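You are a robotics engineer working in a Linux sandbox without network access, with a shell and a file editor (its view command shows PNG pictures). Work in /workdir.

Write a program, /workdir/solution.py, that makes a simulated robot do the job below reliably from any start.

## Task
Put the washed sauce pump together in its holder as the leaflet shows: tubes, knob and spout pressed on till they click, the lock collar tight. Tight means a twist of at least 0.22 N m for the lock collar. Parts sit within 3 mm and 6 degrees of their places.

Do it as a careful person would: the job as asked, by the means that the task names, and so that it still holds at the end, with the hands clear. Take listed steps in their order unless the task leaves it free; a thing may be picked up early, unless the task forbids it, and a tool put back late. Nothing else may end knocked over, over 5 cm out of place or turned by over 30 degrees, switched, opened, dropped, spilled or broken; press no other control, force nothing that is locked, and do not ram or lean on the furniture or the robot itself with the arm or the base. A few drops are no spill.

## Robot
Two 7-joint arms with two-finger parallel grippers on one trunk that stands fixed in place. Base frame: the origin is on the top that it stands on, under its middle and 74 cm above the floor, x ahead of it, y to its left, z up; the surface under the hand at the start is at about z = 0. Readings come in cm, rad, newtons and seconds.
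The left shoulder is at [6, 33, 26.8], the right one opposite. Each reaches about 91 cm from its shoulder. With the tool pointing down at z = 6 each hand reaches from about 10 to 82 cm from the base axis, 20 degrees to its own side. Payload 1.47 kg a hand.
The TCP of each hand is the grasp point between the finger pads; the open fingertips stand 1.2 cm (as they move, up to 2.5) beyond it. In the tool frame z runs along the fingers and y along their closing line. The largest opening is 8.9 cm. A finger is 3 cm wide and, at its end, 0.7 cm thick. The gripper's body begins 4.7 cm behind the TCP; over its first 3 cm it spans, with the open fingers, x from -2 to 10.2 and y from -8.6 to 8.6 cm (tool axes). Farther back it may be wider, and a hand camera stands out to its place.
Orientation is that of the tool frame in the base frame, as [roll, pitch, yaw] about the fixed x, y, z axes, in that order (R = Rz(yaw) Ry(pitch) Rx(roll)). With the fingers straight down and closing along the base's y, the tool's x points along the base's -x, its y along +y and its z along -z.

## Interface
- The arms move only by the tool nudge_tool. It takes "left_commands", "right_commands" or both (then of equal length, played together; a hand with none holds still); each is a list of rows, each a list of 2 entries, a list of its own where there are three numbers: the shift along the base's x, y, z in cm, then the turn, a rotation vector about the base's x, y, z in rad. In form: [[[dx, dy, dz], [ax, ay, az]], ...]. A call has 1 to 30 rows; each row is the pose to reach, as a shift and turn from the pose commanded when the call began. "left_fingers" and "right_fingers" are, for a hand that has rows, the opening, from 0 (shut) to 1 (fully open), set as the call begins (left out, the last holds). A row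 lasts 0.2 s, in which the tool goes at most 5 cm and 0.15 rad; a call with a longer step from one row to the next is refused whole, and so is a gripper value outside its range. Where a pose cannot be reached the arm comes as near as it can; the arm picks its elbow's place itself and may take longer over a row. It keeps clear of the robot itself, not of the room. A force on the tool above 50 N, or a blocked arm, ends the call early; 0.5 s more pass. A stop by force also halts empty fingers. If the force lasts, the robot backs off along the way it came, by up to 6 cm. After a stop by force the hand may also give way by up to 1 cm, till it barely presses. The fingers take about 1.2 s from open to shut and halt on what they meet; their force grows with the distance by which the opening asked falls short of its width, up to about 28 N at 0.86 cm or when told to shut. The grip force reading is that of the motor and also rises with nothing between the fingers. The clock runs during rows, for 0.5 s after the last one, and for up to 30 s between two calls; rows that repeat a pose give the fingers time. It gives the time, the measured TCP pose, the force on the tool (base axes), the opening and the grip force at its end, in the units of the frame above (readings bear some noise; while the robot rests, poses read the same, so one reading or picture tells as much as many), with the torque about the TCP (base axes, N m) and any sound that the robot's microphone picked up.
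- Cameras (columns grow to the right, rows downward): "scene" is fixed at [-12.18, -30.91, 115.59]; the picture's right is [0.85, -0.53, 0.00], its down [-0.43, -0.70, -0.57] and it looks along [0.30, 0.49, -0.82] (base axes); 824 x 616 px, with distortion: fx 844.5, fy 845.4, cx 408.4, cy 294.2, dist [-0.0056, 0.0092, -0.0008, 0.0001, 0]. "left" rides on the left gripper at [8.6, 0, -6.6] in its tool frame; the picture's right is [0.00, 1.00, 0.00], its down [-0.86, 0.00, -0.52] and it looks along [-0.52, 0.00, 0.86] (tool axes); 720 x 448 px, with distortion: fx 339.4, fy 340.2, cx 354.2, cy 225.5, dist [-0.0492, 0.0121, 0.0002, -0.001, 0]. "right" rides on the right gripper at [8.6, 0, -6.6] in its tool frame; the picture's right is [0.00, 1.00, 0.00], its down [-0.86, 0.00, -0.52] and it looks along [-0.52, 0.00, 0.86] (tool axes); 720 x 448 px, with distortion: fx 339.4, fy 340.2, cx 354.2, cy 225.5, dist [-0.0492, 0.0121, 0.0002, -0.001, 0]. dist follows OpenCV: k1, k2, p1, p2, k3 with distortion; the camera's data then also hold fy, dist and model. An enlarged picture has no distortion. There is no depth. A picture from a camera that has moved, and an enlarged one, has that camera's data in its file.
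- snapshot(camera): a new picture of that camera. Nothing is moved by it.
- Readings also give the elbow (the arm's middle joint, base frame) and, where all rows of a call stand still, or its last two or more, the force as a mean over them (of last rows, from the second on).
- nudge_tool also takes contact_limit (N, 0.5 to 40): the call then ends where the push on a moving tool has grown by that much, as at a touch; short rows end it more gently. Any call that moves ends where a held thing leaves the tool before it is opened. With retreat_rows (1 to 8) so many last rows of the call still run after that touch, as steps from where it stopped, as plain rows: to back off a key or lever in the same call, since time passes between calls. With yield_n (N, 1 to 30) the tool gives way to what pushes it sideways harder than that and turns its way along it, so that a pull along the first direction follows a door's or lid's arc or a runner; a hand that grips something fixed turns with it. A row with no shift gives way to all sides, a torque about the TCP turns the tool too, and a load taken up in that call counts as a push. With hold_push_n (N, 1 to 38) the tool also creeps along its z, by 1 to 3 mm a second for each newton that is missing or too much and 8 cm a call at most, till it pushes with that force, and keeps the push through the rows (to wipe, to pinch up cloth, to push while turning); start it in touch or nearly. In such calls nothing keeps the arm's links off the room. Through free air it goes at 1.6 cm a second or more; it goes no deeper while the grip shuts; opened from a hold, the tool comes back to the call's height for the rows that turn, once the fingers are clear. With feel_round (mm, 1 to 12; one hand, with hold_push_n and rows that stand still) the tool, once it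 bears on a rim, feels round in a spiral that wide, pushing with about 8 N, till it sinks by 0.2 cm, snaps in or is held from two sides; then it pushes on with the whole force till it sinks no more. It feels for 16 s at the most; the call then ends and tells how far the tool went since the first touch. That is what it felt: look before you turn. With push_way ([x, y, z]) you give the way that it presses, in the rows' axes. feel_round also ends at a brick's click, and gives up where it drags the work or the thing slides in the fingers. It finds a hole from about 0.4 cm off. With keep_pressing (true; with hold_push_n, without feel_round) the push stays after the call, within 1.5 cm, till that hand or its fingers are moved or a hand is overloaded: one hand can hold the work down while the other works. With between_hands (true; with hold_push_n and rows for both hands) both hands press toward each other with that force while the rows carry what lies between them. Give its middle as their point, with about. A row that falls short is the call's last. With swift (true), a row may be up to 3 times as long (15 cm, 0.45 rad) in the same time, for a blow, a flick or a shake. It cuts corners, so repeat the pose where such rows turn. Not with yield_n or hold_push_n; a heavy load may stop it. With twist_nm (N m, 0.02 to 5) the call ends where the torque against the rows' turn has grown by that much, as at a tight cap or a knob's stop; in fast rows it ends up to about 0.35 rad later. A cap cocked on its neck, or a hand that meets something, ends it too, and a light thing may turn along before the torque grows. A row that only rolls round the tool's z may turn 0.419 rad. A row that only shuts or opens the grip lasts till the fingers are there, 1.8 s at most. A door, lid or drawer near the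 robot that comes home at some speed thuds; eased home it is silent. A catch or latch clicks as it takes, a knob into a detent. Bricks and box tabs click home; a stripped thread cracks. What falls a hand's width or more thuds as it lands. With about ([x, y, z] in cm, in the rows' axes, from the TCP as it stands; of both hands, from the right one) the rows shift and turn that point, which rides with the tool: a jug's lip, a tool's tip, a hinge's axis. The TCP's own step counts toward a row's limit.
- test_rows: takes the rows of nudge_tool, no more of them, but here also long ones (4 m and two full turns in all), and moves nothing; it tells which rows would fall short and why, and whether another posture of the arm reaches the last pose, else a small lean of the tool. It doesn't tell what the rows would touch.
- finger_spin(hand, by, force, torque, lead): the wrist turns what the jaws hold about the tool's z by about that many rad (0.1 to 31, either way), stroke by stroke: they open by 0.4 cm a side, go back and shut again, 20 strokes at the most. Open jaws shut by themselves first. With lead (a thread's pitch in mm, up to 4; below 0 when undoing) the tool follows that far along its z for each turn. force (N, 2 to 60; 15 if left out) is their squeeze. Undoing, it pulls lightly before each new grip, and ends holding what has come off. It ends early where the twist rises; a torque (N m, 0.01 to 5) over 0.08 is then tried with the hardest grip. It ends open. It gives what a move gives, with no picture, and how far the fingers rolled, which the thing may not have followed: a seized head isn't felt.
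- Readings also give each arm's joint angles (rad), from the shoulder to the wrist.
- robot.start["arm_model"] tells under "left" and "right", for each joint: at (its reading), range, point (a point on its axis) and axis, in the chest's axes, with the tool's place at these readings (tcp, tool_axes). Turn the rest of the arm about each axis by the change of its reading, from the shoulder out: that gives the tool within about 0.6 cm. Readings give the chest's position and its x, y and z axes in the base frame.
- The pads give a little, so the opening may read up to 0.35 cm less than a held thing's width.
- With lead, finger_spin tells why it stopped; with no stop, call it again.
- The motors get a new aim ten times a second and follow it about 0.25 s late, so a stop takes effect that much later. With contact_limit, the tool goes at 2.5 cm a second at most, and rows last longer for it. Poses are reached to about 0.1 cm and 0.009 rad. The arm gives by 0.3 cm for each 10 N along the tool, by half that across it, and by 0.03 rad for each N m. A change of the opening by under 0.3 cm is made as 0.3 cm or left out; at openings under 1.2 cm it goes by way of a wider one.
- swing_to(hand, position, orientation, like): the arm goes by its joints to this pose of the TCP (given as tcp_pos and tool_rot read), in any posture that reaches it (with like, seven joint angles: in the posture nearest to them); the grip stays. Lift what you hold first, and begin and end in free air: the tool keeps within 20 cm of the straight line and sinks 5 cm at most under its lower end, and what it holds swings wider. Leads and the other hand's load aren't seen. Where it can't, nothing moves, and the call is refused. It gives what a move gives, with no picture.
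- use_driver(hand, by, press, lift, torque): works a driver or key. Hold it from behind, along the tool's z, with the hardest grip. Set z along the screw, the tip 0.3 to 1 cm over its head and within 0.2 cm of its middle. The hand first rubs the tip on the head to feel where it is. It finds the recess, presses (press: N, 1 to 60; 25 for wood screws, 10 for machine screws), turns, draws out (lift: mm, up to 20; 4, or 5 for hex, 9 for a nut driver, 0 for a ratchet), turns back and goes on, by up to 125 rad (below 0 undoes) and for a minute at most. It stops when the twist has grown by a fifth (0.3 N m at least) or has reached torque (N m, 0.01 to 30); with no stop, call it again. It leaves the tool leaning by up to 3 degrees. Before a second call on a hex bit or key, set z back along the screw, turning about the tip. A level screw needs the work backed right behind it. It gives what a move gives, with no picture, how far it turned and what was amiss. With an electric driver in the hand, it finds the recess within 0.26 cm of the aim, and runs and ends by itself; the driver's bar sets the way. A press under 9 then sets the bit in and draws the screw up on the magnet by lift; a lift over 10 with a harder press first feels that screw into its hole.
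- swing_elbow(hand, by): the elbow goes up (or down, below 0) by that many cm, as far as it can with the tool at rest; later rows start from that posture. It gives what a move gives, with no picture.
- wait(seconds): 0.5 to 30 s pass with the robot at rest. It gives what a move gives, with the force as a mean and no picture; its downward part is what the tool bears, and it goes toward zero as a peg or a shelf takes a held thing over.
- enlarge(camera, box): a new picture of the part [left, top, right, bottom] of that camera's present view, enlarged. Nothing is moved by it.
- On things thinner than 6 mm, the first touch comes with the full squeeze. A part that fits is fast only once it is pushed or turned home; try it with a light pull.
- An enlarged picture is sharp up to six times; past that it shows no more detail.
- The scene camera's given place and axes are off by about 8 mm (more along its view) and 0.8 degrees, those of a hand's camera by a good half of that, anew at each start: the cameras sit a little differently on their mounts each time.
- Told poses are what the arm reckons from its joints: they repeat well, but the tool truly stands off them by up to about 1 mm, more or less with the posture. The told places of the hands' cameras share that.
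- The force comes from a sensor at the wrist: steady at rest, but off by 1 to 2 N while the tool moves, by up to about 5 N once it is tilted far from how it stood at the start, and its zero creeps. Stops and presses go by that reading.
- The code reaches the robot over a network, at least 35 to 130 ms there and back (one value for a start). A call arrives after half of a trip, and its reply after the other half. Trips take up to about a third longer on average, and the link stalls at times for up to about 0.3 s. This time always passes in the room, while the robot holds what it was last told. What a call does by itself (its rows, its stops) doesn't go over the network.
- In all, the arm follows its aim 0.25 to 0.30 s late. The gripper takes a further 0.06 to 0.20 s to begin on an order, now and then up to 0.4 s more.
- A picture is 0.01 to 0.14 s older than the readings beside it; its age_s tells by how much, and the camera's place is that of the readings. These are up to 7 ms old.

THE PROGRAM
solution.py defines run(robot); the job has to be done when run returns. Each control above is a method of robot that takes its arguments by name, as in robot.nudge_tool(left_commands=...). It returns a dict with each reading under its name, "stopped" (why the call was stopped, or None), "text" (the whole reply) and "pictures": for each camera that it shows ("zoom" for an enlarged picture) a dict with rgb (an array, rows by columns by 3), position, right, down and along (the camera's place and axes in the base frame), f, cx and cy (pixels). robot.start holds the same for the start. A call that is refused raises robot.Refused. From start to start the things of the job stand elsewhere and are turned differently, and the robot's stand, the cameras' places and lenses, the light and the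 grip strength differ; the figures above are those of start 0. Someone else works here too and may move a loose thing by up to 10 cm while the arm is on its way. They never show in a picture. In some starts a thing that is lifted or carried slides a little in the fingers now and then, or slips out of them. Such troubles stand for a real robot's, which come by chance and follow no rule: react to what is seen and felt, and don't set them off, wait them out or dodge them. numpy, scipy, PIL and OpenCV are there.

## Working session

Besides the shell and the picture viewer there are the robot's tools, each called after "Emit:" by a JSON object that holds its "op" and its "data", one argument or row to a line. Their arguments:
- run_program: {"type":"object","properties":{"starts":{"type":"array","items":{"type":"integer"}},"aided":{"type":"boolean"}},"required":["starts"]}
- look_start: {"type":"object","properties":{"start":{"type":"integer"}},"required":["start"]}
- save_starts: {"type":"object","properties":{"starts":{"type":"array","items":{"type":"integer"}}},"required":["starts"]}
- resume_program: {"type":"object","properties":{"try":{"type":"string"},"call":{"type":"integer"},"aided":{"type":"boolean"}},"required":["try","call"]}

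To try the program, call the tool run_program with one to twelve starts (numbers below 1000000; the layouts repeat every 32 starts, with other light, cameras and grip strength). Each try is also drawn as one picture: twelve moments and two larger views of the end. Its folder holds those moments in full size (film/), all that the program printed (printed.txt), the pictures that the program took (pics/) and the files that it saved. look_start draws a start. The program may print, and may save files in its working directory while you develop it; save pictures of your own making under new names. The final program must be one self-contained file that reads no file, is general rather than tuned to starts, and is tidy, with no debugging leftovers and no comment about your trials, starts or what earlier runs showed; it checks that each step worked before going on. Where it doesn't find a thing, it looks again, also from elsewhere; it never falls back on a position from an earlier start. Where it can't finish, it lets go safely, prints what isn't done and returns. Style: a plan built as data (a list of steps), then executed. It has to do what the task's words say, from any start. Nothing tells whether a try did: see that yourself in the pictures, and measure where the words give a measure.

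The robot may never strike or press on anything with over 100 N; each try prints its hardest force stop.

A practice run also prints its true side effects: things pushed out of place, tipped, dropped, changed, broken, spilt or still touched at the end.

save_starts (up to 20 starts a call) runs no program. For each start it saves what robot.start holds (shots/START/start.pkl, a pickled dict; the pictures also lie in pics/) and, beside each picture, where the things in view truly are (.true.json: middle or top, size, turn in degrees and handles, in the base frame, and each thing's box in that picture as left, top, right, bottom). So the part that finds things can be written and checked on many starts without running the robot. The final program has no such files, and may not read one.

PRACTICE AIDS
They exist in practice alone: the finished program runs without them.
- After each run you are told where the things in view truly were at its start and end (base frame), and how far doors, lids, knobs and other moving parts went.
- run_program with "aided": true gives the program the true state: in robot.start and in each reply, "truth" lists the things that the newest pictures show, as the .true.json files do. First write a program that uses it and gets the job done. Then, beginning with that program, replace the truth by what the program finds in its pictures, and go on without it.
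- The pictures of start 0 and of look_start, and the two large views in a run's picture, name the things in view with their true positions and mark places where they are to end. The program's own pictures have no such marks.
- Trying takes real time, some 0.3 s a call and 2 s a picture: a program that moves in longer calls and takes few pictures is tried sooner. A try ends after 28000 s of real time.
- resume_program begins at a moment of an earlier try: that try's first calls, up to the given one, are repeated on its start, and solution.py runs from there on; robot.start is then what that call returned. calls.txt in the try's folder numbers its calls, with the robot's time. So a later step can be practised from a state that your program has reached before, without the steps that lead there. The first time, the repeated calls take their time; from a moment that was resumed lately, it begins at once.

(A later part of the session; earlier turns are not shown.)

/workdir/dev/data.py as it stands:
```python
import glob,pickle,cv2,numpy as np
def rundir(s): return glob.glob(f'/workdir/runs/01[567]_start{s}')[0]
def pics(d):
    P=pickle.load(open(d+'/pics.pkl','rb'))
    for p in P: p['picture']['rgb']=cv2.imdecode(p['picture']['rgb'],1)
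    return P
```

```bash
cd /workdir && cat dev/harness.py dev/rec.py dev/sum.py dev/edit.py dev/build.sh dev/plantest.py dev/synth.py dev/topdown.py dev/findtest.py dev/truthscene.py; cat /tmp/v1.py /tmp/t1.py /tmp/chk.py; ls runs | tail -12
```

```text
# ======== dev harness
import pickle,time,traceback
np.set_printoptions(precision=2,suppress=True,linewidth=200)
NAMES={'valve ball':'ball','return spring':'spring','plunger':'plunger','pump cover':'cover','portion ring':'ring','outlet tube':'tube','lock collar':'collar','red knob':'knob','swivel spout':'spout','pump barrel':'barrel','valve foot':'foot'}
DEV=dict(log='log.txt',truth=[],spy=None)
def log(*a):
    with open(DEV['log'],'a') as f: print(*a,file=f)
def _pack(r):
    r=dict(r)
    if r.get('pictures'): r['pictures']={n:{**p,'rgb':cv2.imencode('.png',p['rgb'])[1]} for n,p in r['pictures'].items()}
    return r
class Spy:
    def __init__(s,robot,record=True):
        s.r=robot; s.start=robot.start; s.Refused=robot.Refused; s.n=0; DEV['spy']=s
        s.out=open('replies.pkl','wb') if record else None
        if s.out: pickle.dump(_pack(robot.start),s.out)
    def __getattr__(s,name):
        def f(**k):
            s.n+=1
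            try: r=getattr(s.r,name)(**k)
            except s.r.Refused as e:
                if s.out: pickle.dump((name,str(e)),s.out); s.out.flush()
                log(s.n,name,'REFUSED',str(e)[:200]); raise
            if s.out: pickle.dump((name,_pack(r)),s.out); s.out.flush()
            if r.get('truth'): DEV['truth']=r['truth']
            h='right' if 'right_commands' in k or k.get('hand')=='right' else 'left'
            opt=' '.join(f"{a.split('_')[-1]}={round(b,2) if isinstance(b,float) else b}" for a,b in k.items() if 'commands' not in a and a not in('position','orientation','like','hand'))
            if name=='wait': pass
            elif h+'_tcp_pos' in r:
                extra={a:str(b)[:80] for a,b in r.items() if a not in('stopped','text','t','truth','pictures','chest position','chest axes') and not a.startswith(('left_','right_')) and 'joints allow' not in a and 'so far' not in a and 'stopped in' not in a}
                st=(r['stopped'] or '').replace('the force on the tool changed by as much as was asked','touch').replace('stopped in ','').replace(' (left hand)','').split(';')[0][:70]
                log(s.n,f"t{r['t']:.0f}",name[:2]+h[0],len(k.get(h+'_commands',())),opt,'p',*r[h+'_tcp_pos'],'r',*r[h+'_tool_rot'],'F',*r[h+'_force'],'M',*r[h+'_wrist_torque'],'w',r[h+'_grip_width'],st,extra or '')
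            elif name=='test_rows':
                if 'every row' not in r['text']: log(s.n,'test',h,r['text'][:200].replace('\n',' '))
            else: log(s.n,name,opt)
            return r
        return f
def _vs(thing):
    c=[t for t in DEV['truth'] if NAMES.get(t['name'])==thing.kind]
    s=f"{thing.middle} lean {np.degrees(lean(thing.T)):.1f}"
    if not c: return s
    t=min(c,key=lambda t:np.linalg.norm(t['centre']-thing.middle))
    return s+f" err {thing.middle-t['centre']} tilt {t['tilt']}"
def _wrap(owner,name,after):
    old=getattr(owner,name)
    def new(*a,**k):
        r=old(*a,**k); after(r,*a,**k); return r
    setattr(owner,name,new)
_search,_fit=search,fit
def search(kind,*a):
    DEV['quiet']=True; th,sc=_search(kind,*a); DEV['quiet']=False
    log('  SEARCH',kind,f'{sc:.2f}',th and _vs(th)); return th,sc
def fit(thing,views,slack,*a,**k):
    T0=thing.T; m0=thing.middle; q=_fit(thing,views,slack,*a,**k)
    if len(views)==1 and np.any(slack): log('  fit',thing.kind,f'q {q:.2f} moved',thing.middle-m0,np.degrees(turn_between(T0,thing.T)).round(1),'at',_vs(thing))
    return q
_wrap(Scene,'shown',lambda r,s,p,v:log('  shown',p.kind,f'{r[0]:.2f} sight {r[1]:.2f} views {len(v)}'))
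_wrap(Scene,'calibrate',lambda r,s,v:log('  CALIB',r,len(v),s.station.T[:3,3],s.mount_error[:3,3],len(s.leaflets)))
_wrap(Handler,'approach',lambda r,s,p,fit_:log('  APPROACH',p.kind,fit_,r and f'w {r.width:.1f} open {r.opening:.1f} tilt {np.degrees(np.pi-lean(p.T@r.T)):.0f}'))
_wrap(Builder,'lower',lambda r,s,st,*a:log('  LOWER',st.part,r,f'height {s.height(st):.2f}','held',s.arm.held.T[:2,3],'trim',s.trim))
_wrap(Builder,'line_up',lambda r,s,st:log('  LINEUP',st.part,s.trim,'held',s.arm.held.T[:3,3],'targets',*[(s.way(st,m+.3)@s.arm.load.T)[:2,3] for _,m in st.onto],'load y',round(s.arm.load.T[1,3],2)))
_carry=Builder.carry_out
def _carry_out(s,step):
    DEV['step']=step.action+' '+step.part; log(f'== {step.action} {step.part} call {DEV["spy"].n} cpu {time.process_time():.0f}'); return _carry(s,step)
Builder.carry_out=_carry_out
_print=print
def print(*a,**k):
    if 'file' in k: return _print(*a,**k)
    log('!!',*a); _print(*a)
_run=run
def run(robot):
    try: _run(Spy(robot))
    except Exception: log('CRASH',traceback.format_exc()); raise
    log(f'END cpu {time.process_time():.0f}')
def _dump(view,s,*a,**k):
    with open(DEV.get('states','states.pkl'),'ab') as f:
        pickle.dump(dict(n=DEV['spy'].n,parts={n:(p.kind,p.T) for n,p in s.parts.items()},built=set(s.built),station=s.station.T,foot=s.foot.T,leaflets=[l.T for l in s.leaflets],
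                         load=s.arm.load and (s.arm.load.kind,s.arm.load.T),mount_error=s.mount_error.copy(),step=DEV.get('step'),aim=s.arm.aim),f)
_wrap(Scene,'picture',_dump)
import pickle,cv2,glob,numpy as np
def stream(p):
    with open(p,'rb') as f:
        while True:
            try: yield pickle.load(f)
            except (EOFError,pickle.UnpicklingError): return
def unpack(r):
    if isinstance(r,dict) and r.get('pictures'): r=dict(r); r['pictures']={n:{**p,'rgb':cv2.imdecode(p['rgb'],1)} for n,p in r['pictures'].items()}
    return r
def rdir(s): return sorted(glob.glob(f'/workdir/runs/*_start{s}'))[-1] if str(s).isdigit() else s
class Replay:
    class Refused(Exception): pass
    def __init__(s,d): s.it=stream(d+'/replies.pkl'); s.start=unpack(next(s.it))
    def __getattr__(s,name):
        def f(**k):
            n,r=next(s.it); assert n==name,(n,name)
            if isinstance(r,str): raise s.Refused(r)
            return unpack(r)
        return f
class Run:
    """Recorded run: at(n) gives (Builder with state at picture call n, view, truth)."""
    def __init__(s,start,S):
        s.d=rdir(start); s.R=list(stream(s.d+'/replies.pkl')); s.states={x['n']:x for x in stream(s.d+'/states.pkl')}; s.S=S
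    def at(s,n):
        S=s.S; st=s.states[n]
        class Rb: start=unpack(s.R[0])
        B=S.Builder(Rb); sc=B.scene
        for k in (*range(1,12),n-1):
            if isinstance(s.R[k][1],dict): B.rig.readings.update({a:b for a,b in s.R[k][1].items() if a!='pictures'})
        sc.station,sc.foot=S.Thing('station',st['station']),S.Thing('foot',st['foot']); sc.leaflets=[S.Thing('leaflet',T) for T in st['leaflets']]
        sc.parts={k:S.Thing(*p) for k,p in st['parts'].items()}; sc.built=set(st['built']); sc.mount_error[:]=st['mount_error']
        B.arm.load=st['load'] and S.Thing(*st['load']); B.arm.aim=st['aim']
        r=unpack(s.R[n][1]); return B,sc.view(list(r['pictures'].values())[0]),r.get('truth')
"""summary of runs: python dev/sum.py START..."""
import sys,re,glob
for s in sys.argv[1:]:
    d=sorted(glob.glob(f'/workdir/runs/*_start{s}'))[-1]; L=open(d+'/log.txt').read().splitlines()
    print('#####',s,d.split('/')[-1]); step=''; out=[]
    for l in L:
        if l.startswith('=='): step=l.split(' call')[0][3:]; n=l.split('call ')[1].split()[0]
        m=re.match(r'(\d+) ',l)
        if m: n=m.group(1)
        if l.startswith(('!!','CRASH','END')) or 'REFUSED' in l: out.append(f'[{n}] {l[:150]}')
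        elif l.startswith('  LOWER') and 'False' in l: out.append(f'[{n}] {l.strip()}')
        elif 'passed its limit' in l or 'blocked' in l: out.append(f'[{n}] {step}: '+re.sub(r'.* w [\d.]+ ','',l)[:90])
        elif "'heard'" in l and 'snap' not in l: out.append(f'[{n}] {step}: '+l[l.index('{'):][:90])
        elif "'heard'" in l: out.append(f"[{n}] {step} snap F "+' '.join(l.split(' F ')[1].split()[:3]))
    print('\n'.join(out)); print('moves:',sum('APPROACH' in l and 'False' in l for l in L),'searches:',sum('SEARCH' in l for l in L),'last',L[-2][:20])
class F:
    def __init__(s,p): s.p='/workdir/src/'+p; s.s=open(s.p).read()
    def rep(s,a,b):
        assert s.s.count(a)==1,(a,s.s.count(a)); s.s=s.s.replace(a,b); s.save()
    def between(s,a,b,new):
        assert s.s.count(a)==1,(a,s.s.count(a))
        i=s.s.index(a); j=len(s.s) if b is None else s.s.index(b,i+1); s.s=s.s[:i]+new+s.s[j:]; s.save()
    def save(s): open(s.p,'w').write(s.s)
cd /workdir; cat src/[a-z]_*.py dev/harness.py > solution.py; python -m py_compile solution.py && python -m pyflakes solution.py 2>/dev/null | grep -v redefinition | head
exec(open('/workdir/dev/vis.py').read())
def scene_for(s):
    d=rundir(s); R=FakeRobot(d); B=Builder(R); sc=B.scene
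    f=pickle.load(open(f'/workdir/dev/found/{s}.pkl','rb'))
    if 'readings' not in f:
        f['readings']={k:v for k,v in pics(d)[-1]['readings'].items() if k!='pictures'}; pickle.dump(f,open(f'/workdir/dev/found/{s}.pkl','wb'))
    B.rig.readings.update(f['readings']); B.arm.aim=B.arm.tool
    sc.station,sc.foot=Thing('station',f['station']),Thing('foot',f['station']); sc.leaflets=[Thing('leaflet',f['leaflet'])]
    sc.parts={n:Thing(*p) for n,p in f['parts'].items()}
    return B
def simulate(B,label,verbose=True):
    sc,H=B.scene,B.handler; out=[]; t0=time.time(); st={}
    def take(name,fitting):
        part=sc.parts[name]
        for c,g in itertools.islice(H.grasps(part,False,sc.things(without=part)),40):
            pl=next(H.good_places(part,g),None)
            if pl is not None:
                out.append(f"{name} {np.degrees(lean(part.T)):.0f}>{np.degrees(lean(pl)):.0f} c{c:.1f} g{(g.opening-g.width)/2:.1f} t{np.degrees(np.pi-lean(part.T@g.T)):.0f}/{np.degrees(np.pi-lean(pl@g.T)):.0f}"+(f' w{g.width}' if g.width!=GRIPS[part.kind].width else ''))
                part.T=pl; return True
        out.append(f'({name} none)'); return False
    H.take=take; H.set_down=lambda:None; H.locate=lambda n:None
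    for step in PLAN[1:]:
        try:
            if step.action=='clear_foot': B.clear_foot(step); continue
            H.make_handy(step.part)
            if step.onto: sc.parts[step.part].T=sc.seat(step.part); sc.built.add(step.part)
            elif step.part==PLAN[[p.action for p in PLAN].index('press_on')-1].part: out.append('#')
        except (Trouble,KeyError) as e: out.append(f'**{e}**'); break
    bad='**' in ''.join(out)
    print(label,f'{time.time()-t0:.0f}s',' | '.join(out) if verbose or bad else len(out)-1,flush=True); return bad
if __name__=='__main__':
    for s in sys.argv[1:]: simulate(scene_for(int(s)),s)
__m=__name__; __name__="x"; exec(open("/workdir/dev/topdown.py").read()); __name__=__m
ALL=[pickle.load(open(f'/workdir/dev/found/{s}.pkl','rb')) for s in range(128,160)]
def synth(seed):
    rng=np.random.default_rng(seed); base=128+seed%32; B=scene_for(base); sc=B.scene; sc.parts={'tube':sc.parts['tube']}
    for name in WANTED:
        for _ in range(300 if name!='tube' else 0):
            f=ALL[rng.integers(32)]; kind,T=f['parts'][name]; th=Thing(kind,sc.station.T@inverse(f['station'])@T)
            flat=th.points(0.3)[:,2].min()<0.15 and Relief([sc.station]).top(th.points(0.3),0.1).max()==0
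            if flat: th.T=shifted(turned(th.T,rng.uniform(0,6.3)*UP,th.middle),rng.normal(0,2,3)*[1,1,0])
            pts=th.points(0.3); others=Relief([t for t in sc.things() if flat or t.kind not in('station','foot')]+sc.bases())
            if others.top(pts,0.3).max()==0 and -36<local(sc.station.T,th.middle)[1]<37 and th.middle[0]>3: sc.parts[name]=th; break
    return B
if __name__=='__main__':
    for s in range(int(sys.argv[1]),int(sys.argv[2])):
        B=synth(s)
        if simulate(B,f's{s}',False): cv2.imwrite(f'/tmp/syn{s}.png',topdown(B.scene,s))
__n=__name__; __name__='x'; exec(open('/workdir/dev/plantest.py').read()); __name__=__n
COL={'ball':(0,0,255),'barrel':(160,160,160),'tube':(200,200,120),'spring':(255,120,255),'plunger':(0,220,255),'cover':(30,30,30),'collar':(255,255,255),'ring':(0,200,0),'knob':(0,0,200),'spout':(90,40,0),'station':(200,120,60),'foot':(220,220,220),'leaflet':(150,190,190),'mast':(90,60,40),'neighbour':(0,160,160),'base':(240,240,240)}
def topdown(sc,label='',extra=(),k=5,x0=-8,x1=66):
    y1=sc.station.T[1,3]+42; y0=y1-86
    im=np.full((int((x1-x0)*k),int((y1-y0)*k),3),110,np.uint8)
    P=[(t.points(0.14 if k>8 else 0.3),COL.get(t.kind,(255,0,255))) for t in [*sc.things(),*sc.bases(),*extra]]
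    pts=np.concatenate([p for p,_ in P]); col=np.concatenate([np.tile(c,(len(p),1)) for p,c in P]); o=np.argsort(pts[:,2])
    pts,col=pts[o],col[o]; r=((x1-pts[:,0])*k).astype(int); c=((y1-pts[:,1])*k).astype(int); ok=(r>=0)&(c>=0)&(r<im.shape[0]-1)&(c<im.shape[1]-1)
    for dr,dc in((1,1),(1,0),(0,1),(0,0)): im[r[ok]+dr,c[ok]+dc]=col[ok]
    cv2.putText(im,str(label),(4,18),0,0.6,(0,255,255),2); return im
if __name__=='__main__':
    cv2.imwrite('/tmp/td.png',montage([topdown(scene_for(int(s)).scene,s) for s in sys.argv[1:]],4))
exec(open('/workdir/dev/vis.py').read())
def test(s):
    d=rundir(s); P=pics(d); R=FakeRobot(d); rig=Rig(R); sc=Scene(rig); t0=time.time()
    T=truths(P+[dict(truth=R.start['truth'])]); F=np.array([*[t for t in T if t['name']=='valve foot'][0]['centre'][:2],0]); out=[]
    ok=sc.find_station(); e=sc.station.T[:3,3]-F; out.append(f"st {'' if ok else '**NO**'}{np.linalg.norm(e):.1f} {np.degrees(azimuth(sc.station.T[:3,0])):.0f}")
    V=[]
    for p in P[2:]: rig.readings.update(p['readings']); V.append(sc.view(p['picture']))
    ok=sc.calibrate(V); off=sc.station.T[:3,3]-F; out.append(f"cal {'' if ok else '**NO**'}{np.linalg.norm(off):.2f}")
    L=[t for t in T if 'leaflet' in t['name']][0]; e=(sc.leaflets[0].middle-L['centre'])[:2]; dy=np.degrees(azimuth(sc.leaflets[0].T[:3,0]))-L['yaw']-90
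    if len(sc.leaflets)>1 or np.abs(e).max()>0.5 or abs(dy)>1.5: out.append(f'**leaf {len(sc.leaflets)} {e} {dy:.1f}**')
    import sol
    def note(k,th,score):
        name=k+' 1' if k in('ball','ring') else k; c=[t for t in T if NAMES[t['name']]==k]
        if th is None: out.append(f'**{k} NONE**'); return
        t=min(c,key=lambda t:np.linalg.norm(t['centre']-th.middle)); e=th.middle-t['centre']-off; tl=np.degrees(lean(th.T))
        dt=0 if k=='ball' else min(abs(tl-t['tilt']),abs(180-tl-t['tilt']) if k in('spring','ring','cover') else 999)
        bad=np.linalg.norm(e)>0.25 or dt>4 or score<WANTED[name]
        out.append(f"{k[:2]} {100*score:.0f}"+(f" **{e} tilt {tl:.0f}/{t['tilt']}**" if bad else ''))
    def spy(k,*a):
        r=search(k,*a); note(k,*r); return r
    sol.search=spy; t1=time.time(); sc.take_stock(V)
    print(s,f'{t1-t0:.0f}+{time.time()-t1:.0f}s','|'.join(out),flush=True)
    pickle.dump(dict(parts={n:(p.kind,p.T) for n,p in sc.parts.items()},station=sc.station.T,leaflet=sc.leaflets[0].T),open(f'/workdir/dev/found/{s}.pkl','wb'))
    return sc,V
if __name__=='__main__':
    for s in sys.argv[1:]: sc,V=test(int(s))


# ======== dev: truth-based scene
import pickle,time
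np.set_printoptions(precision=2,suppress=True,linewidth=170)
NAMES={'valve ball':'ball','return spring':'spring','plunger':'plunger','pump cover':'cover','portion ring':'ring','outlet tube':'tube','lock collar':'collar','red knob':'knob','swivel spout':'spout','pump barrel':'barrel','valve foot':'foot','sauce pump leaflet':'leaflet'}
def truth_pose(t,flip=False):
    k=NAMES[t['name']]; yaw=np.radians(t['yaw']); tilt=np.radians(t['tilt'])
    if k in('barrel','plunger','spring','tube') and t['tilt']>30: R=spin(yaw+np.pi*flip)@rotation([0,tilt,0])
    elif k in('cover','spout'): R=spin(yaw)
    else: R=np.eye(3)
    T=pose(np.array(t['centre'])-R@SHAPES[k].middle,R)
    for lv in (0,0.8):
        if t['tilt']<3 and abs(T[2,3]-lv)<0.12: T[2,3]=lv
    return T
SEATS={'ball 1':(*BIG,2.65),'ball 2':(*SMALL,2.65),'barrel':(*BIG,2.6),'tube':(*SMALL,2.6),'spring':(*BIG,4.1),'plunger':(*BIG,8.6),'cover':(0,0,10.5),'collar':(*BIG,11.3),'ring 1':(*BIG,13.0),'ring 2':(*BIG,14.2),'knob':(*BIG,17.4),'spout':(*SMALL,13.1)}
class Scene:
    def __init__(s,rig): s.rig=rig; s.parts={}; s.built=set(); s.hands={}; s.pics=[]
    def things(s,without=None): return [s.station,s.foot,s.leaflet,Thing('mast',pose())]+[p for p in s.parts.values() if p is not without]
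    def loose(s): return [n for n in s.parts if n not in s.built]
    def seat(s,name): return s.foot.T@pose(SEATS[name],spin(-np.pi/2))
    def finished_pump(s): return [Thing(n.split()[0],s.seat(n)) for n in SEATS]
    def shut_hand(s,kind):
        if kind not in s.hands: s.hands[kind]=Hand(GRIPS[kind].width)
        return s.hands[kind]
    def distance(s,a,b): return cKDTree(a.points(0.5)).query(b.points(0.5))[0].min()
    def lying_on(s,part):
        own=Relief([part]); out=[]
        for n in s.loose():
            o=s.parts[n]
            if o is not part and np.linalg.norm(o.middle-part.middle)<o.shape.reach+part.shape.reach:
                p=o.points(0.3); h=own.top(p,0.1); over=h>0
                if over.sum()>3 and np.mean(p[over,2]-h[over])>0: out.append(n)
        return out
    def crowds_the_foot(s,part):
        p=np.abs(apply(inverse(s.foot.T),part.points(0.5)))
        return bool((((p[:,0]<7.5)&(p[:,1]<9)&(p[:,2]>3.8))|((p[:,0]<3)&(p[:,1]<5.5))).any())
    def load_truth(s,T,flip=False):
        for t in T:
            k=NAMES.get(t['name'])
            if k=='foot': s.foot=Thing('foot',pose((*t['centre'][:2],0))); s.station=Thing('station',s.foot.T.copy())
            elif k=='leaflet': s.leaflet=Thing('leaflet',pose((t['centre'][0]-9.65,t['centre'][1],0),spin(np.radians(t['yaw']+90) if abs(t['yaw']+90)<30 else 0.)))
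            elif k:
                P=Thing(k,truth_pose(t,flip))
                if any(o.kind==k and np.linalg.norm(o.middle-P.middle)<0.5 for o in s.parts.values()): continue
                n=k if k not in('ball','ring') else k+(' 2' if k+' 1' in s.parts else ' 1')
                s.parts[n]=P
    def snap(s,arm,tag,at=None,size=12):
        r=s.rig.call('snapshot',camera=arm.side) if at is None else None
        if at is not None:
            C=arm.tool@MOUNT; c=apply(inverse(C),at[None])[0]; u=339.4*c[:2]/c[2]+[354.2,225.5]; h=min(220,339.4*size/c[2]/2); u=np.clip(u,[1.6*h,h],[719-1.6*h,447-h])
            r=s.rig.call('enlarge',camera=arm.side,box=[int(x) for x in (u[0]-1.6*h,u[1]-h,u[0]+1.6*h,u[1]+h)])
        p=dict(list(r['pictures'].values())[0]); p['rgb']=cv2.imencode('.png',p['rgb'])[1]
        s.pics.append(dict(picture=p,tag=tag,side=arm.side,readings={k:v for k,v in s.rig.readings.items() if k not in('pictures','text','arm_model','truth')},truth=r.get('truth'),load=None if not arm.load else (arm.load.kind,arm.load.T)))
        pickle.dump(s.pics,open('pics.pkl','wb'))
        return r.get('truth') or []
    def last_look(s,arm,name):
        part=s.parts[name]; T=[t for t in s.snap(arm,'look '+name,part.middle,2*part.shape.reach+5) if NAMES.get(t['name'])==part.kind]
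        T.sort(key=lambda t:np.linalg.norm(t['centre']-part.middle))
        log('  look',name,part.middle,T[:1] and (T[0]['centre'],T[0]['yaw'],T[0]['tilt']))
        if not T: raise Trouble('not seen')
        d=np.array(T[0]['centre'])-part.middle; d[2]*=abs(d[2])>0.12; part.T=shifted(part.T,d)
        if np.linalg.norm(d)>0.8: part.T=truth_pose(T[0]); raise Trouble('moved')
MOUNT=pose((8.6,0,-6.6),Rotation.from_euler('xyz',(-31.1,0,90),degrees=True).as_matrix())
LOG=[]
def log(*a):
    with open('log.txt','a') as f: print(*a,file=f)
class Spy:
    def __init__(s,robot): s.r=robot; s.start=robot.start; s.Refused=robot.Refused; s.n=0
    def __getattr__(s,name):
        def f(**k):
            s.n+=1
            try: r=getattr(s.r,name)(**k)
            except s.r.Refused as e: log(s.n,name,'REFUSED',str(e)[:300]); raise
            h='right' if 'right_commands' in k or k.get('hand')=='right' else 'left'
            opt={a:(round(b,2) if isinstance(b,float) else b) for a,b in k.items() if 'commands' not in a and a not in('position','orientation','like','hand')}
            if h+'_tcp_pos' in r:
                extra={a:b for a,b in r.items() if a not in('stopped','text','t','truth','pictures','chest position','chest axes') and not a.startswith(('left_','right_')) and 'joints allow' not in a and 'so far' not in a and 'stopped in' not in a}
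                log(s.n,f"t{r['t']}",name[:5],h[0],len(k.get(h+'_commands',())),opt or '','p',r[h+'_tcp_pos'],'r',r[h+'_tool_rot'],'F',r[h+'_force'],'M',r[h+'_wrist_torque'],'w',r[h+'_grip_width'],r[h+'_grip_force'],'q',np.array(r[h+'_joint angles']),(r['stopped'] or '')[:90],extra or '')
            elif name=='test_rows':
                if 'every row' not in r['text']: log(s.n,'test',h,r['text'][:330].replace('\n',' '))
            else: log(s.n,name,opt)
            return r
        return f
exec(open('/workdir/dev/vis.py').read()); from rec import *
R=Run(sys.argv[1],S); ims=[]
for n in map(int,sys.argv[2:]):
    B,v,tr=R.at(n); sc=B.scene; th=[p for k,p in sc.parts.items() if k in sc.built]+([B.arm.held] if B.arm.load else [])
    ims.append(cv2.resize(overlay(v,th,sc.fixtures()),(720,448)))
cv2.imwrite('/tmp/v.png',montage(ims,2,labels=sys.argv[2:]))
import sys; sys.path.insert(0,'/workdir/dev')
from rec import *
d=rdir(sys.argv[1]); last={}
for n,r in enumerate(stream(d+'/replies.pkl')):
    if n==0 or isinstance(r[1],str) or not r[1].get('pictures'): continue
    out=[]
    for t in r[1].get('truth') or []:
        if t['name'] in sys.argv[2].split(',') and t['centre'][2]>float(sys.argv[3]) and abs(t['centre'][0]-30)<5.5:
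            s=f"{t['name'].split()[-1]} {t['centre']} t{t['tilt']} y{t['yaw']}"
            if last.get(t['name'])!=s: out.append(s); last[t['name']]=s
    if out: print(n,' | '.join(out))
print(r[0]); 
import sys,re,subprocess,importlib.util
sys.path.insert(0,'/workdir/dev')
import numpy as np, rec
subprocess.run('cat /workdir/src/[a-z]_*.py > /tmp/S.py',shell=True)
sys.path.insert(0,'/tmp'); import S
np.set_printoptions(precision=2,suppress=True,linewidth=200)
for st in sys.argv[1:]:
    R=rec.Run(st,S)
    last={}
    for n,s in R.states.items():
        if s['step'] and s['step'].split()[0] in('drop_in','press_on','slide_on','screw_on') and s['load'] is None:
            name=s['step'].split(' ',1)[1]
            if name in s['built']: last[name]=n
    names=list(S.SEATS)
    for name,n in last.items():
        B,view,truth=R.at(n); sc=B.scene
        def test(nm,dz=0):
            own=sc.parts.get(nm) if nm in sc.built else None
            keep=dict(sc.parts)
            sc.parts.pop(nm,None)
            th=S.Thing(S.kind_of(nm),S.shifted(sc.seat(nm),dz*S.UP))
            q=S.fit(th,[view],[0.15,0.15,0.05,0.01,0.01,0.03],0.2,sc.things())
            sco,sight=sc.shown(th,[view]); sc.parts=keep
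            return f'{sco:.2f}/{q:.2f}/{sight:.2f}'
        k=names.index(name)
        print(st,f'{name:8s}',n,'here',test(name),' up.4',test(name,0.4),' up.8',test(name,0.8),' dn.4',test(name,-0.4),' dn.8',test(name,-0.8),' next',names[min(k+1,11)],test(names[min(k+1,11)]))
017_start155
017_start156
017_start157
017_start158
017_start159
018_start160
018_start161
018_start162
018_start163
019_start164
019_start165
019_start166
```

```bash
cd /workdir && python dev/sum.py 164 165 166; cat dev/vis.py; grep -n "^==" runs/019_start164/log.txt
```

```text
##### 164 019_start164
[316] press_on barrel snap F 1.0 0.2 18.6
[363] press_on tube snap F 2.5 3.0 22.1
[402] LOWER spring False height 8.27 held [30.25 38.6 ] trim [ 0.01 -0.02  0.  ]
[439] LOWER spring False height 6.98 held [30.2  39.25] trim [-0.04  0.72  0.  ]
[453] LOWER spring False height 8.02 held [30.2  38.33] trim [0.06 0.16 0.  ]
[467] LOWER spring False height 8.03 held [30.15 38.12] trim [ 0.07 -0.15  0.  ]
[480] LOWER spring False height 8.01 held [30.29 38.1 ] trim [ 0.17 -0.04  0.  ]
[494] LOWER spring False height 7.93 held [30.21 38.18] trim [-0.11  0.01  0.  ]
[508] LOWER spring False height 7.77 held [30.18 38.53] trim [0.04 0.23 0.  ]
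[522] LOWER spring False height 7.87 held [30.28 37.93] trim [-0.02 -0.2   0.  ]
[523] !! drop_in spring: it would not go on
[537] !! drop_in spring: the spring is not where it was
[687] LOWER cover False height 1.99 held [30.15 36.54] trim [-0.04  0.08  0.  ]
[721] LOWER cover False height 2.01 held [30.13 36.55] trim [-0.05 -0.    0.  ]
[752] LOWER cover False height 2.01 held [30.12 36.56] trim [-0.05  0.18  0.  ]
[764] LOWER cover False height 4.05 held [30.16 36.43] trim [-0.02  0.02  0.  ]
[776] LOWER cover False height 4.07 held [30.33 36.54] trim [ 0.04 -0.01  0.  ]
[806] LOWER cover False height 2.00 held [30.06 36.68] trim [-0.18  0.11  0.  ]
[968] LOWER ring 1 False height 5.44 held [30.26 38.53] trim [ 0.02 -0.02  0.  ]
[1142] press_on knob snap F -0.7 1.9 22.9
[1194] press_on spout snap F 0.0 3.8 24.9
[1201] !! the pump is put together
[1201] END cpu 88
moves: 10 searches: 13 last !! the pump is put t
##### 165 019_start165
[239] !! lay_ready cover: the cover could not be laid ready
[252] !! lay_ready barrel: no grasp was found for the ring
[264] !! lay_ready barrel: no grasp was found for the ring
[276] !! lay_ready barrel: no grasp was found for the ring
[288] !! lay_ready barrel: no grasp was found for the ring
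[300] !! lay_ready barrel: no grasp was found for the ring
[312] !! lay_ready barrel: no grasp was found for the ring
[324] !! lay_ready barrel: no grasp was found for the ring
[336] !! lay_ready barrel: no grasp was found for the ring
[338] !! not done: barrel, tube, spring, plunger, cover, collar, ring 1, ring 2, knob, spout
[338] END cpu 261
moves: 86 searches: 11 last !! not done: barrel,
##### 166 019_start166
[150] !! lay_ready barrel: the fingers did not shut on the barrel
[219] !! lay_ready barrel: the fingers did not shut on the barrel
[288] !! lay_ready barrel: the fingers did not shut on the barrel
[358] !! lay_ready barrel: the fingers did not shut on the barrel
[451] !! lay_ready plunger: the plunger left the fingers
[512] !! lay_ready plunger: no grasp was found for the plunger
[512] !! lay_ready plunger: no grasp was found for the plunger
[512] !! lay_ready plunger: no grasp was found for the plunger
[512] !! lay_ready plunger: no grasp was found for the plunger
[512] !! lay_ready plunger: no grasp was found for the plunger
[512] !! lay_ready plunger: no grasp was found for the plunger
[512] !! lay_ready plunger: no grasp was found for the plunger
[513] !! not done: barrel, tube, spring, plunger, cover, collar, ring 1, ring 2, knob, spout
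[513] END cpu 92
moves: 14 searches: 16 last !! not done: barrel,
import sys,time,copy,json; sys.path.insert(0,'/workdir/dev')
from data import *; from montage import montage; import lib
S=lib.load(); globals().update({k:v for k,v in vars(S).items() if not k.startswith('__')})
np.set_printoptions(precision=2,suppress=True,linewidth=170)
NAMES={'valve ball':'ball','return spring':'spring','plunger':'plunger','pump cover':'cover','portion ring':'ring','outlet tube':'tube','lock collar':'collar','red knob':'knob','swivel spout':'spout','pump barrel':'barrel','valve foot':'foot','sauce pump leaflet':'leaflet'}
def readpic(f):
    p=json.load(open(f[:-4]+'.json')); p=dict(p.get('camera',p)) if isinstance(p.get('camera'),dict) else p; p['rgb']=cv2.imread(f)[...,::-1].copy(); return p
class FakeRobot:
    def __init__(s,d):
        s.start=pickle.load(open(d+'/start.pkl','rb'))
        if 'pictures' not in s.start: s.start['pictures']={n:readpic(f'{d}/pics/000_{n}.png') for n in('scene','left','right')}
    def snapshot(s,camera): return dict(pictures={camera:s.start['pictures'][camera]})
def overlay(v,things,others=(),scale=1,box=None):
    im=cv2.resize(v.image[...,::-1].copy(),None,fx=scale,fy=scale,interpolation=cv2.INTER_CUBIC)
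    for t in things:
        pl=apply(t.T,v.outline(t,[o for o in (*things,*others) if o is not t])[0]); u,w,_=v.pixels(local(v.camera,pl))
        for a,b in zip(u,w): cv2.circle(im,(int(((a+.5)*scale-.5)*16),int(((b+.5)*scale-.5)*16)),14,(255,0,255),-1,cv2.LINE_AA,4)
    return im if box is None else im[box[1]*scale:box[3]*scale,box[0]*scale:box[2]*scale]
def truths(P):
    out=[]
    for p in P:
        for t in p['truth'] or []:
            if t['name'] in NAMES and not any(o['name']==t['name'] and np.linalg.norm(np.subtract(o['centre'],t['centre']))<0.5 for o in out): out.append(t)
    return out
1:== survey the table call 0 cpu 1
47:== clear_foot the foot call 60 cpu 40
48:== drop_in ball 1 call 60 cpu 40
81:== drop_in ball 2 call 88 cpu 41
114:== lay_ready cover call 116 cpu 43
141:== lay_ready barrel call 140 cpu 44
170:== lay_ready plunger call 167 cpu 46
171:== lay_ready spring call 167 cpu 46
172:== lay_ready tube call 167 cpu 46
173:== lay_ready collar call 167 cpu 46
174:== lay_ready ring 1 call 167 cpu 47
175:== lay_ready ring 2 call 167 cpu 47
253:== lay_ready knob call 238 cpu 53
279:== lay_ready spout call 261 cpu 56
303:== press_on barrel call 281 cpu 58
348:== press_on tube call 321 cpu 60
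399:== drop_in spring call 368 cpu 61
579:== drop_in spring call 523 cpu 63
595:== drop_in spring call 537 cpu 64
664:== slide_on plunger call 616 cpu 73
697:== slide_on cover call 644 cpu 74
934:== screw_on collar call 851 cpu 76
1033:== slide_on ring 1 call 943 cpu 78
1110:== slide_on ring 2 call 1011 cpu 79
1218:== press_on knob call 1105 cpu 86
1266:== press_on spout call 1147 cpu 87
```

```bash
cd /workdir && sed -n 399,470p runs/019_start164/log.txt | cut -c1-220; sed -n 579,664p runs/019_start164/log.txt | cut -c1-220 | tail -50
```

```text
== drop_in spring call 368 cpu 61
369 t501 nul 1 fingers=0.51 p 30.03 33.62 18.66 r -3.134 0.003 -1.571 F 0.7 -0.3 -0.5 M 0.04 0.11 -0.01 w 4.49  
370 test left left hand would fall short: row 13, 14, 15, 16, 17, 18, 19 (row 13: joint 2, 7 at its end (1 is at the shoulder); short by 0.4 cm and 1.309 rad; another posture of the arm reaches the last pose)
372 t503 nul 6  p 35.02 33.71 30.08 r -3.14 0.0 -1.572 F 0.3 -0.1 -0.4 M 0.01 0.05 -0.01 w 4.49  
373 t508 swl 0  p 18.52 59.19 30.02 r 3.14 0.002 2.616 F 0.4 0.7 -0.1 M -0.09 0.07 -0.01 w 4.49  
375 t510 nul 8  p 16.98 56.09 12.2 r 3.14 0.003 2.616 F 0.6 -0.1 -0.5 M 0.02 0.09 0.0 w 4.49  
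  APPROACH spring True w 2.5 open 4.5 tilt 0
377 enlarge camera=left box=[250, 150, 436, 266]
  fit spring q 0.71 moved [ 0.09 -0.04  0.05] [-0.5 -2.8  0.3] at [17.11 56.03  2.3 ] lean 2.8 err [ 0.31  0.03 -0.  ] tilt 0
  fit spring q 0.66 moved [-0.08  0.04  0.  ] [0.  0.  0.6] at [17.03 56.07  2.25] lean 0.0 err [ 0.23  0.07 -0.05] tilt 0
  shown spring 0.61 sight 0.72 views 1
378 t513 nul 2 limit=4 p 16.9 56.05 8.26 r 3.126 0.042 2.625 F -0.1 -0.2 -0.7 M 0.03 -0.01 0.0 w 4.49  
379 t515 nul 7 limit=4 p 16.93 56.03 5.7 r 3.126 0.042 2.625 F 0.2 0.1 -0.1 M -0.02 0.04 -0.01 w 4.49  
380 t517 nul 1 fingers=0.17 p 16.92 56.02 5.78 r 3.126 0.042 2.625 F 0.4 0.1 -0.2 M -0.01 0.05 -0.01 w 2.53  
382 enlarge camera=left box=[196, 198, 479, 374]
  fit spring q 0.67 moved [-0.02 -0.01 -0.  ] [0. 0. 0.] at [17.12 56.03  2.29] lean 2.8 err [ 0.32  0.03 -0.01] tilt 0
383 t519 nul 1  p 16.92 56.0 8.26 r 3.126 0.042 2.623 F 0.4 -0.4 -0.4 M 0.04 0.07 -0.01 w 2.53  
384 test left left hand would fall short: row 13, 14, 15, 16, 17, 18, 19, 20 (row 13: joint 2, 7 at its end (1 is at the shoulder); short by 0.4 cm and 0.89 rad; another posture of the arm reaches the last pose)
386 t522 nul 10  p 18.47 59.16 33.31 r 3.14 0.002 2.627 F 0.3 -0.1 -0.5 M 0.02 0.05 -0.01 w 2.53  
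387 t526 swl 0  p 34.23 39.5 33.22 r -3.14 0.0 -1.573 F 1.0 0.9 -0.7 M -0.11 0.15 0.0 w 2.53  
389 t528 nul 6  p 30.11 38.51 21.21 r -3.142 -0.002 -1.573 F 0.0 0.0 -0.5 M 0.01 0.01 0.0 w 2.53  
391 enlarge camera=left box=[158, 149, 517, 372]
  fit spring q 0.68 moved [ 0.01 -0.05 -0.07] [-1.7 -0.  -0. ] at [30.25 38.36 17.71] lean 1.5 err [0.15 0.16 0.01] tilt 3
  fit barrel q 0.74 moved [-0.   -0.03 -0.  ] [ 0.3 -0.   0. ] at [30.14 38.55  7.55] lean 0.7 err [ 0.14  0.15 -0.05] tilt 0
392 t530 nul 2  p 30.04 38.47 21.15 r -3.14 0.023 -1.573 F 0.5 -0.1 -0.4 M 0.02 0.09 0.0 w 2.53  
  LINEUP spring [0. 0. 0.] held [30.08 38.51 15.34] targets [30.13 38.49] load y -0.03
393 t531 nul 4 limit=3 p 30.06 38.47 20.19 r -3.14 0.021 -1.572 F 0.5 0.0 -0.5 M 0.01 0.08 0.01 w 2.53  
394 t533 nul 4 limit=3 p 30.06 38.47 19.46 r -3.14 0.021 -1.572 F 0.3 -0.2 -0.3 M 0.03 0.05 0.0 w 2.53  
395 t534 nul 3 limit=3 p 30.12 38.5 18.77 r -3.14 0.021 -1.572 F 0.3 -0.3 -0.4 M 0.04 0.05 0.0 w 2.53  
396 t535 nul 14 limit=3 p 30.16 38.41 18.25 r -3.14 0.023 -1.572 F -0.3 0.0 0.4 M 0.06 0.01 0.0 w 2.53 row 4: touch 
397 t536 nul 3  p 30.1 38.4 18.26 r -3.137 0.022 -1.572 F 1.5 0.6 2.4 M 0.04 0.01 0.02 w 2.53  
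398 t538 nul 3  p 30.11 38.4 18.26 r -3.138 0.021 -1.572 F -0.2 0.2 5.1 M -0.03 0.07 0.0 w 2.53  
399 t539 nul 3  p 30.19 38.49 18.21 r -3.14 0.021 -1.574 F -2.1 1.0 7.1 M -0.07 0.1 -0.03 w 2.53  
400 t540 nul 3  p 30.17 38.49 18.2 r -3.135 0.021 -1.573 F -1.0 1.1 8.2 M -0.06 0.06 -0.01 w 2.53  
401 t541 nul 3  p 30.15 38.48 18.19 r -3.131 0.021 -1.572 F -0.3 1.5 9.2 M -0.08 -0.03 0.01 w 2.53  
402 t542 nul 3  p 30.15 38.56 18.18 r -3.129 0.023 -1.573 F -0.6 2.0 10.7 M -0.02 0.01 0.01 w 2.53  
  LOWER spring False height 8.27 held [30.25 38.6 ] trim [ 0.01 -0.02  0.  ]
403 t544 nul 3  p 30.12 38.43 21.31 r 3.136 0.028 -1.572 F 0.3 0.1 -0.3 M -0.01 0.05 -0.01 w 2.53  
405 enlarge camera=left box=[154, 145, 519, 371]
  fit spring q 0.63 moved [ 0.01 -0.06 -0.07] [-1.3  0.  -0. ] at [30.23 38.33 17.69] lean 1.2 err [ 0.13  0.13 -0.11] tilt 5
  fit barrel q 0.72 moved [-0.   -0.05 -0.  ] [ 0.4 -0.2  0. ] at [30.13 38.5   7.54] lean 1.2 err [ 0.23  0.1  -0.06] tilt 1
406 t546 nul 2  p 30.0 38.39 21.16 r 3.14 0.047 -1.573 F 0.5 -0.2 -0.5 M 0.03 0.08 0.0 w 2.53  
  LINEUP spring [0. 0. 0.] held [30.03 38.45 15.28] targets [30.11 38.41] load y -0.04
407 t547 nul 4 limit=3 p 30.03 38.39 20.29 r 3.138 0.047 -1.573 F 0.0 -0.2 -0.2 M 0.02 0.01 0.0 w 2.53  
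408 t548 nul 4 limit=3 p 30.07 38.32 19.51 r 3.14 0.047 -1.573 F 0.4 -0.5 -1.0 M 0.08 0.06 0.0 w 2.53  
409 t550 nul 3 limit=3 p 30.08 38.33 18.78 r 3.14 0.047 -1.573 F 0.2 -0.3 -0.4 M 0.04 0.04 0.0 w 2.53  
410 t551 nul 14 limit=3 p 30.13 38.35 18.2 r 3.14 0.047 -1.573 F 0.2 0.4 0.1 M -0.04 0.07 0.0 w 2.53 row 5: touch 
411 t552 nul 3  p 30.08 38.33 18.21 r 3.14 0.047 -1.573 F 0.0 0.7 2.7 M -0.01 0.05 -0.01 w 2.53  
412 t554 nul 3  p 30.09 38.43 18.17 r 3.138 0.045 -1.573 F -1.5 0.4 4.7 M -0.06 0.06 -0.02 w 2.53  
413 t555 nul 3  p 30.08 38.42 18.17 r 3.14 0.047 -1.573 F -0.4 1.4 6.2 M -0.13 0.13 -0.02 w 2.53  
414 t556 nul 3  p 30.09 38.44 18.16 r -3.142 0.047 -1.573 F -1.2 1.4 7.7 M -0.07 0.11 -0.02 w 2.53  
415 t557 nul 3  p 30.11 38.47 18.13 r -3.138 0.047 -1.572 F -0.7 2.0 9.0 M -0.05 0.06 -0.01 w 2.53  
416 t558 nul 3  p 30.13 38.57 18.09 r -3.135 0.049 -1.573 F -0.3 2.0 8.7 M -0.01 -0.02 0.0 w 2.53  
417 t559 nul 3  p 30.08 38.62 17.97 r -3.135 0.049 -1.571 F -0.4 3.4 10.5 M 0.01 -0.02 0.02 w 2.53  
418 t561 nul 11 limit=3 p 30.04 38.68 17.96 r -3.138 0.049 -1.564 F 0.2 0.3 0.5 M 0.06 -0.01 0.0 w 2.53 row 4: touch 
419 t562 nul 3  p 29.98 38.68 17.93 r -3.138 0.049 -1.564 F 0.6 1.2 2.1 M 0.01 -0.05 0.0 w 2.53  
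420 t563 nul 3  p 30.01 38.7 17.92 r -3.14 0.047 -1.565 F -0.6 1.1 4.8 M -0.06 0.06 -0.02 w 2.53  
421 t564 nul 3  p 30.07 38.74 17.9 r -3.14 0.047 -1.565 F -1.3 1.5 6.4 M -0.04 0.07 -0.02 w 2.53  
422 t565 nul 3  p 30.07 38.77 17.87 r -3.136 0.047 -1.564 F -0.6 2.3 7.8 M -0.04 0.04 -0.01 w 2.53  
423 t567 nul 3  p 30.0 38.86 17.77 r -3.133 0.049 -1.564 F 1.2 2.2 7.9 M 0.04 0.0 0.02 w 2.53  
424 t568 nul 3  p 30.02 38.92 17.69 r -3.134 0.049 -1.564 F 0.1 3.1 8.4 M 0.03 0.04 0.01 w 2.53  
425 t569 nul 10 limit=3 p 30.01 38.86 17.59 r -3.142 0.058 -1.571 F 0.7 0.8 -0.6 M 0.13 0.0 0.01 w 2.53 row 4: touch 
426 t570 nul 3  p 30.01 38.91 17.57 r 3.14 0.049 -1.571 F 0.5 1.7 1.6 M 0.11 0.02 0.01 w 2.53  
427 t572 nul 3  p 30.0 38.87 17.55 r -3.14 0.05 -1.571 F 0.3 3.6 3.4 M 0.13 0.0 0.01 w 2.53  
428 t573 nul 3  p 30.04 39.0 17.33 r 3.142 0.047 -1.571 F 1.2 1.7 2.8 M 0.06 0.04 0.02 w 2.53  
429 t574 nul 8 limit=3 p 30.05 39.0 17.3 r 3.14 0.047 -1.571 F 1.0 1.1 -0.5 M 0.01 0.01 0.01 w 2.53 row 3: touch 
430 t575 nul 3  p 30.02 39.03 17.21 r -3.14 0.041 -1.571 F 0.3 1.2 0.0 M 0.07 0.03 0.0 w 2.53  
431 t576 nul 3  p 30.02 39.06 17.1 r -3.14 0.041 -1.571 F 0.3 1.1 0.0 M -0.03 0.02 0.01 w 2.53  
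432 t577 nul 3  p 30.02 39.07 17.03 r -3.14 0.041 -1.571 F 0.4 0.3 0.2 M 0.05 0.05 -0.01 w 2.53  
433 t578 nul 7 limit=3 p 30.05 39.09 17.03 r -3.14 0.041 -1.571 F 0.6 0.5 0.3 M 0.1 -0.01 0.0 w 2.53 row 3: touch 
434 t580 nul 3  p 30.0 39.07 17.03 r -3.136 0.042 -1.571 F 1.4 0.8 2.1 M 0.09 -0.08 0.01 w 2.53  
435 t581 nul 3  p 30.02 39.08 17.02 r -3.14 0.04 -1.571 F -0.5 0.2 4.7 M 0.03 0.01 -0.01 w 2.53  
573 t741 nul 8  p 27.04 12.93 30.95 r -3.138 0.0 0.0 F 0.1 0.0 -0.3 M 0.0 0.03 0.0 w 8.89  
575 snapshot camera=left
577 t745 nul 12  p 43.66 36.66 31.02 r 3.141 0.002 0.0 F 0.0 -0.3 -0.2 M 0.04 0.01 -0.01 w 8.89  
579 snapshot camera=left
581 t749 nul 12  p 23.2 56.56 30.97 r -3.14 0.0 0.0 F 0.2 0.1 -0.2 M -0.01 0.04 0.0 w 8.89  
583 snapshot camera=left
585 t754 nul 9  p 43.53 56.61 30.97 r -3.14 0.0 0.0 F 0.1 -0.3 0.1 M 0.05 0.03 -0.01 w 8.89  
587 snapshot camera=left
589 t759 nul 15  p 33.24 54.61 30.99 r 3.14 -0.002 1.567 F 0.0 -0.2 -0.7 M 0.03 0.01 -0.01 w 8.89  
591 snapshot camera=left
  shown plunger 0.54 sight 6.31 views 12
  shown ring 0.64 sight 7.35 views 12
  shown collar 0.68 sight 4.20 views 12
  shown cover 0.66 sight 4.97 views 12
  shown ring 0.22 sight 3.52 views 12
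  shown knob 0.54 sight 4.66 views 12
  shown spout 0.44 sight 4.21 views 12
  SEARCH ring 0.65 [16.35  3.49  0.39] lean 5.7 err [ 0.15 -0.11 -0.21] tilt 0
  SEARCH spring 0.59 [19.95 73.27  2.25] lean 0.0 err [ 0.15  0.07 -0.05] tilt 0
592 t768 nul 1 fingers=0.51 p 33.28 54.53 31.0 r 3.14 -0.002 1.567 F 0.1 -0.1 -0.1 M 0.03 0.02 -0.01 w 4.51  
594 t772 nul 12  p 20.03 73.22 12.18 r -3.142 -0.003 1.567 F 0.0 -0.4 -0.2 M 0.05 0.01 0.0 w 4.51  
  APPROACH spring True w 2.5 open 4.5 tilt 0
596 enlarge camera=left box=[249, 151, 434, 266]
  fit spring q 0.58 moved [-0.03 -0.09 -0.12] [-0.6 -0.8 -0.3] at [19.92 73.18  2.13] lean 1.0 err [ 0.12 -0.02 -0.17] tilt 0
  fit spring q 0.68 moved [-0.06  0.01  0.  ] [-0.  -0.  -0.2] at [19.86 73.19  2.25] lean 0.0 err [ 0.06 -0.01 -0.05] tilt 0
  shown spring 0.62 sight 0.72 views 1
597 t775 nul 2 limit=4 p 19.93 73.13 8.16 r -3.142 -0.002 1.56 F 0.2 0.2 0.2 M -0.03 0.04 0.0 w 4.51  
598 t776 nul 1  p 19.81 73.21 8.18 r -3.142 -0.002 1.56 F 0.0 -0.1 -0.2 M 0.01 0.01 0.0 w 4.51  
599 t778 nul 7 limit=4 p 19.82 73.2 5.69 r -3.142 -0.002 1.56 F 0.2 -0.3 -0.3 M 0.04 0.05 0.0 w 4.51  
600 t780 nul 1 fingers=0.17 p 19.82 73.21 5.7 r -3.142 -0.002 1.56 F 0.5 0.0 -0.2 M 0.01 0.07 0.0 w 2.53  
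602 enlarge camera=left box=[196, 199, 479, 374]
  fit spring q 0.65 moved [ 0.03 -0.06 -0.  ] [-0.3  0.  -0. ] at [19.98 73.22  2.2 ] lean 0.2 err [ 0.18  0.02 -0.1 ] tilt 0
603 t782 nul 1  p 19.83 73.15 8.2 r -3.142 -0.003 1.56 F 0.2 0.3 -0.2 M -0.06 0.04 -0.01 w 2.53  
605 t788 nul 27  p 30.2 38.46 21.26 r 3.14 -0.007 -1.571 F 0.1 -0.2 -0.3 M 0.03 0.03 0.0 w 2.53  
607 enlarge camera=left box=[158, 151, 519, 375]
  fit spring q 0.68 moved [0.02 0.01 0.1 ] [ 0.2 -0.1 -0.1] at [30.27 38.42 17.9 ] lean 0.3 err [0.17 0.02 0.1 ] tilt 0
  fit barrel q 0.69 moved [ 0.03 -0.02  0.  ] [0.2 0.2 0. ] at [30.16 38.34  7.54] lean 3.6 err [ 0.16  0.14 -0.06] tilt 3
608 t790 nul 2  p 30.16 37.95 20.94 r 3.14 -0.007 -1.569 F 0.1 0.2 -0.3 M -0.03 0.03 0.0 w 2.53  
  LINEUP spring [0. 0. 0.] held [30.15 38.03 15.34] targets [30.18 38.03] load y -0.0
609 t791 nul 4 limit=3 p 30.16 37.95 19.96 r 3.14 -0.007 -1.569 F 0.4 -0.4 -0.4 M 0.06 0.07 0.0 w 2.53  
610 t793 nul 4 limit=3 p 30.18 37.97 19.15 r 3.14 -0.007 -1.569 F 0.5 -0.2 -0.4 M 0.03 0.08 0.0 w 2.53  
611 t794 nul 3 limit=3 p 30.2 37.94 18.57 r 3.14 -0.007 -1.569 F 0.4 0.1 0.1 M -0.01 0.06 0.0 w 2.53  
612 t798 nul 14 limit=3 p 30.17 38.13 15.19 r 3.14 -0.007 -1.569 F 0.1 -0.3 0.5 M 0.05 0.05 0.0 w 2.53 row 14: touch 
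  LOWER spring True height 5.49 held [30.16 38.21] trim [ 0.02 -0.01  0.  ]
613 t799 nul 1 fingers=0.42 p 30.17 38.13 15.18 r 3.14 -0.007 -1.569 F 0.4 -0.1 0.0 M 0.02 0.07 0.0 w 3.72  
614 t800 nul 1  p 30.15 38.15 18.62 r -3.141 -0.007 -1.569 F 0.3 0.0 0.1 M 0.0 0.05 -0.01 w 3.72  
616 enlarge camera=left box=[253, 141, 433, 253]
  fit spring q 0.63 moved [-0.08 -0.15 -0.  ] [ 0.1 -0.  -0. ] at [30.11 38.38  6.35] lean 0.1 err [ 0.11 -0.02 -0.05] tilt 0
  shown spring 0.38 sight 0.13 views 1
== slide_on plunger call 616 cpu 73
```

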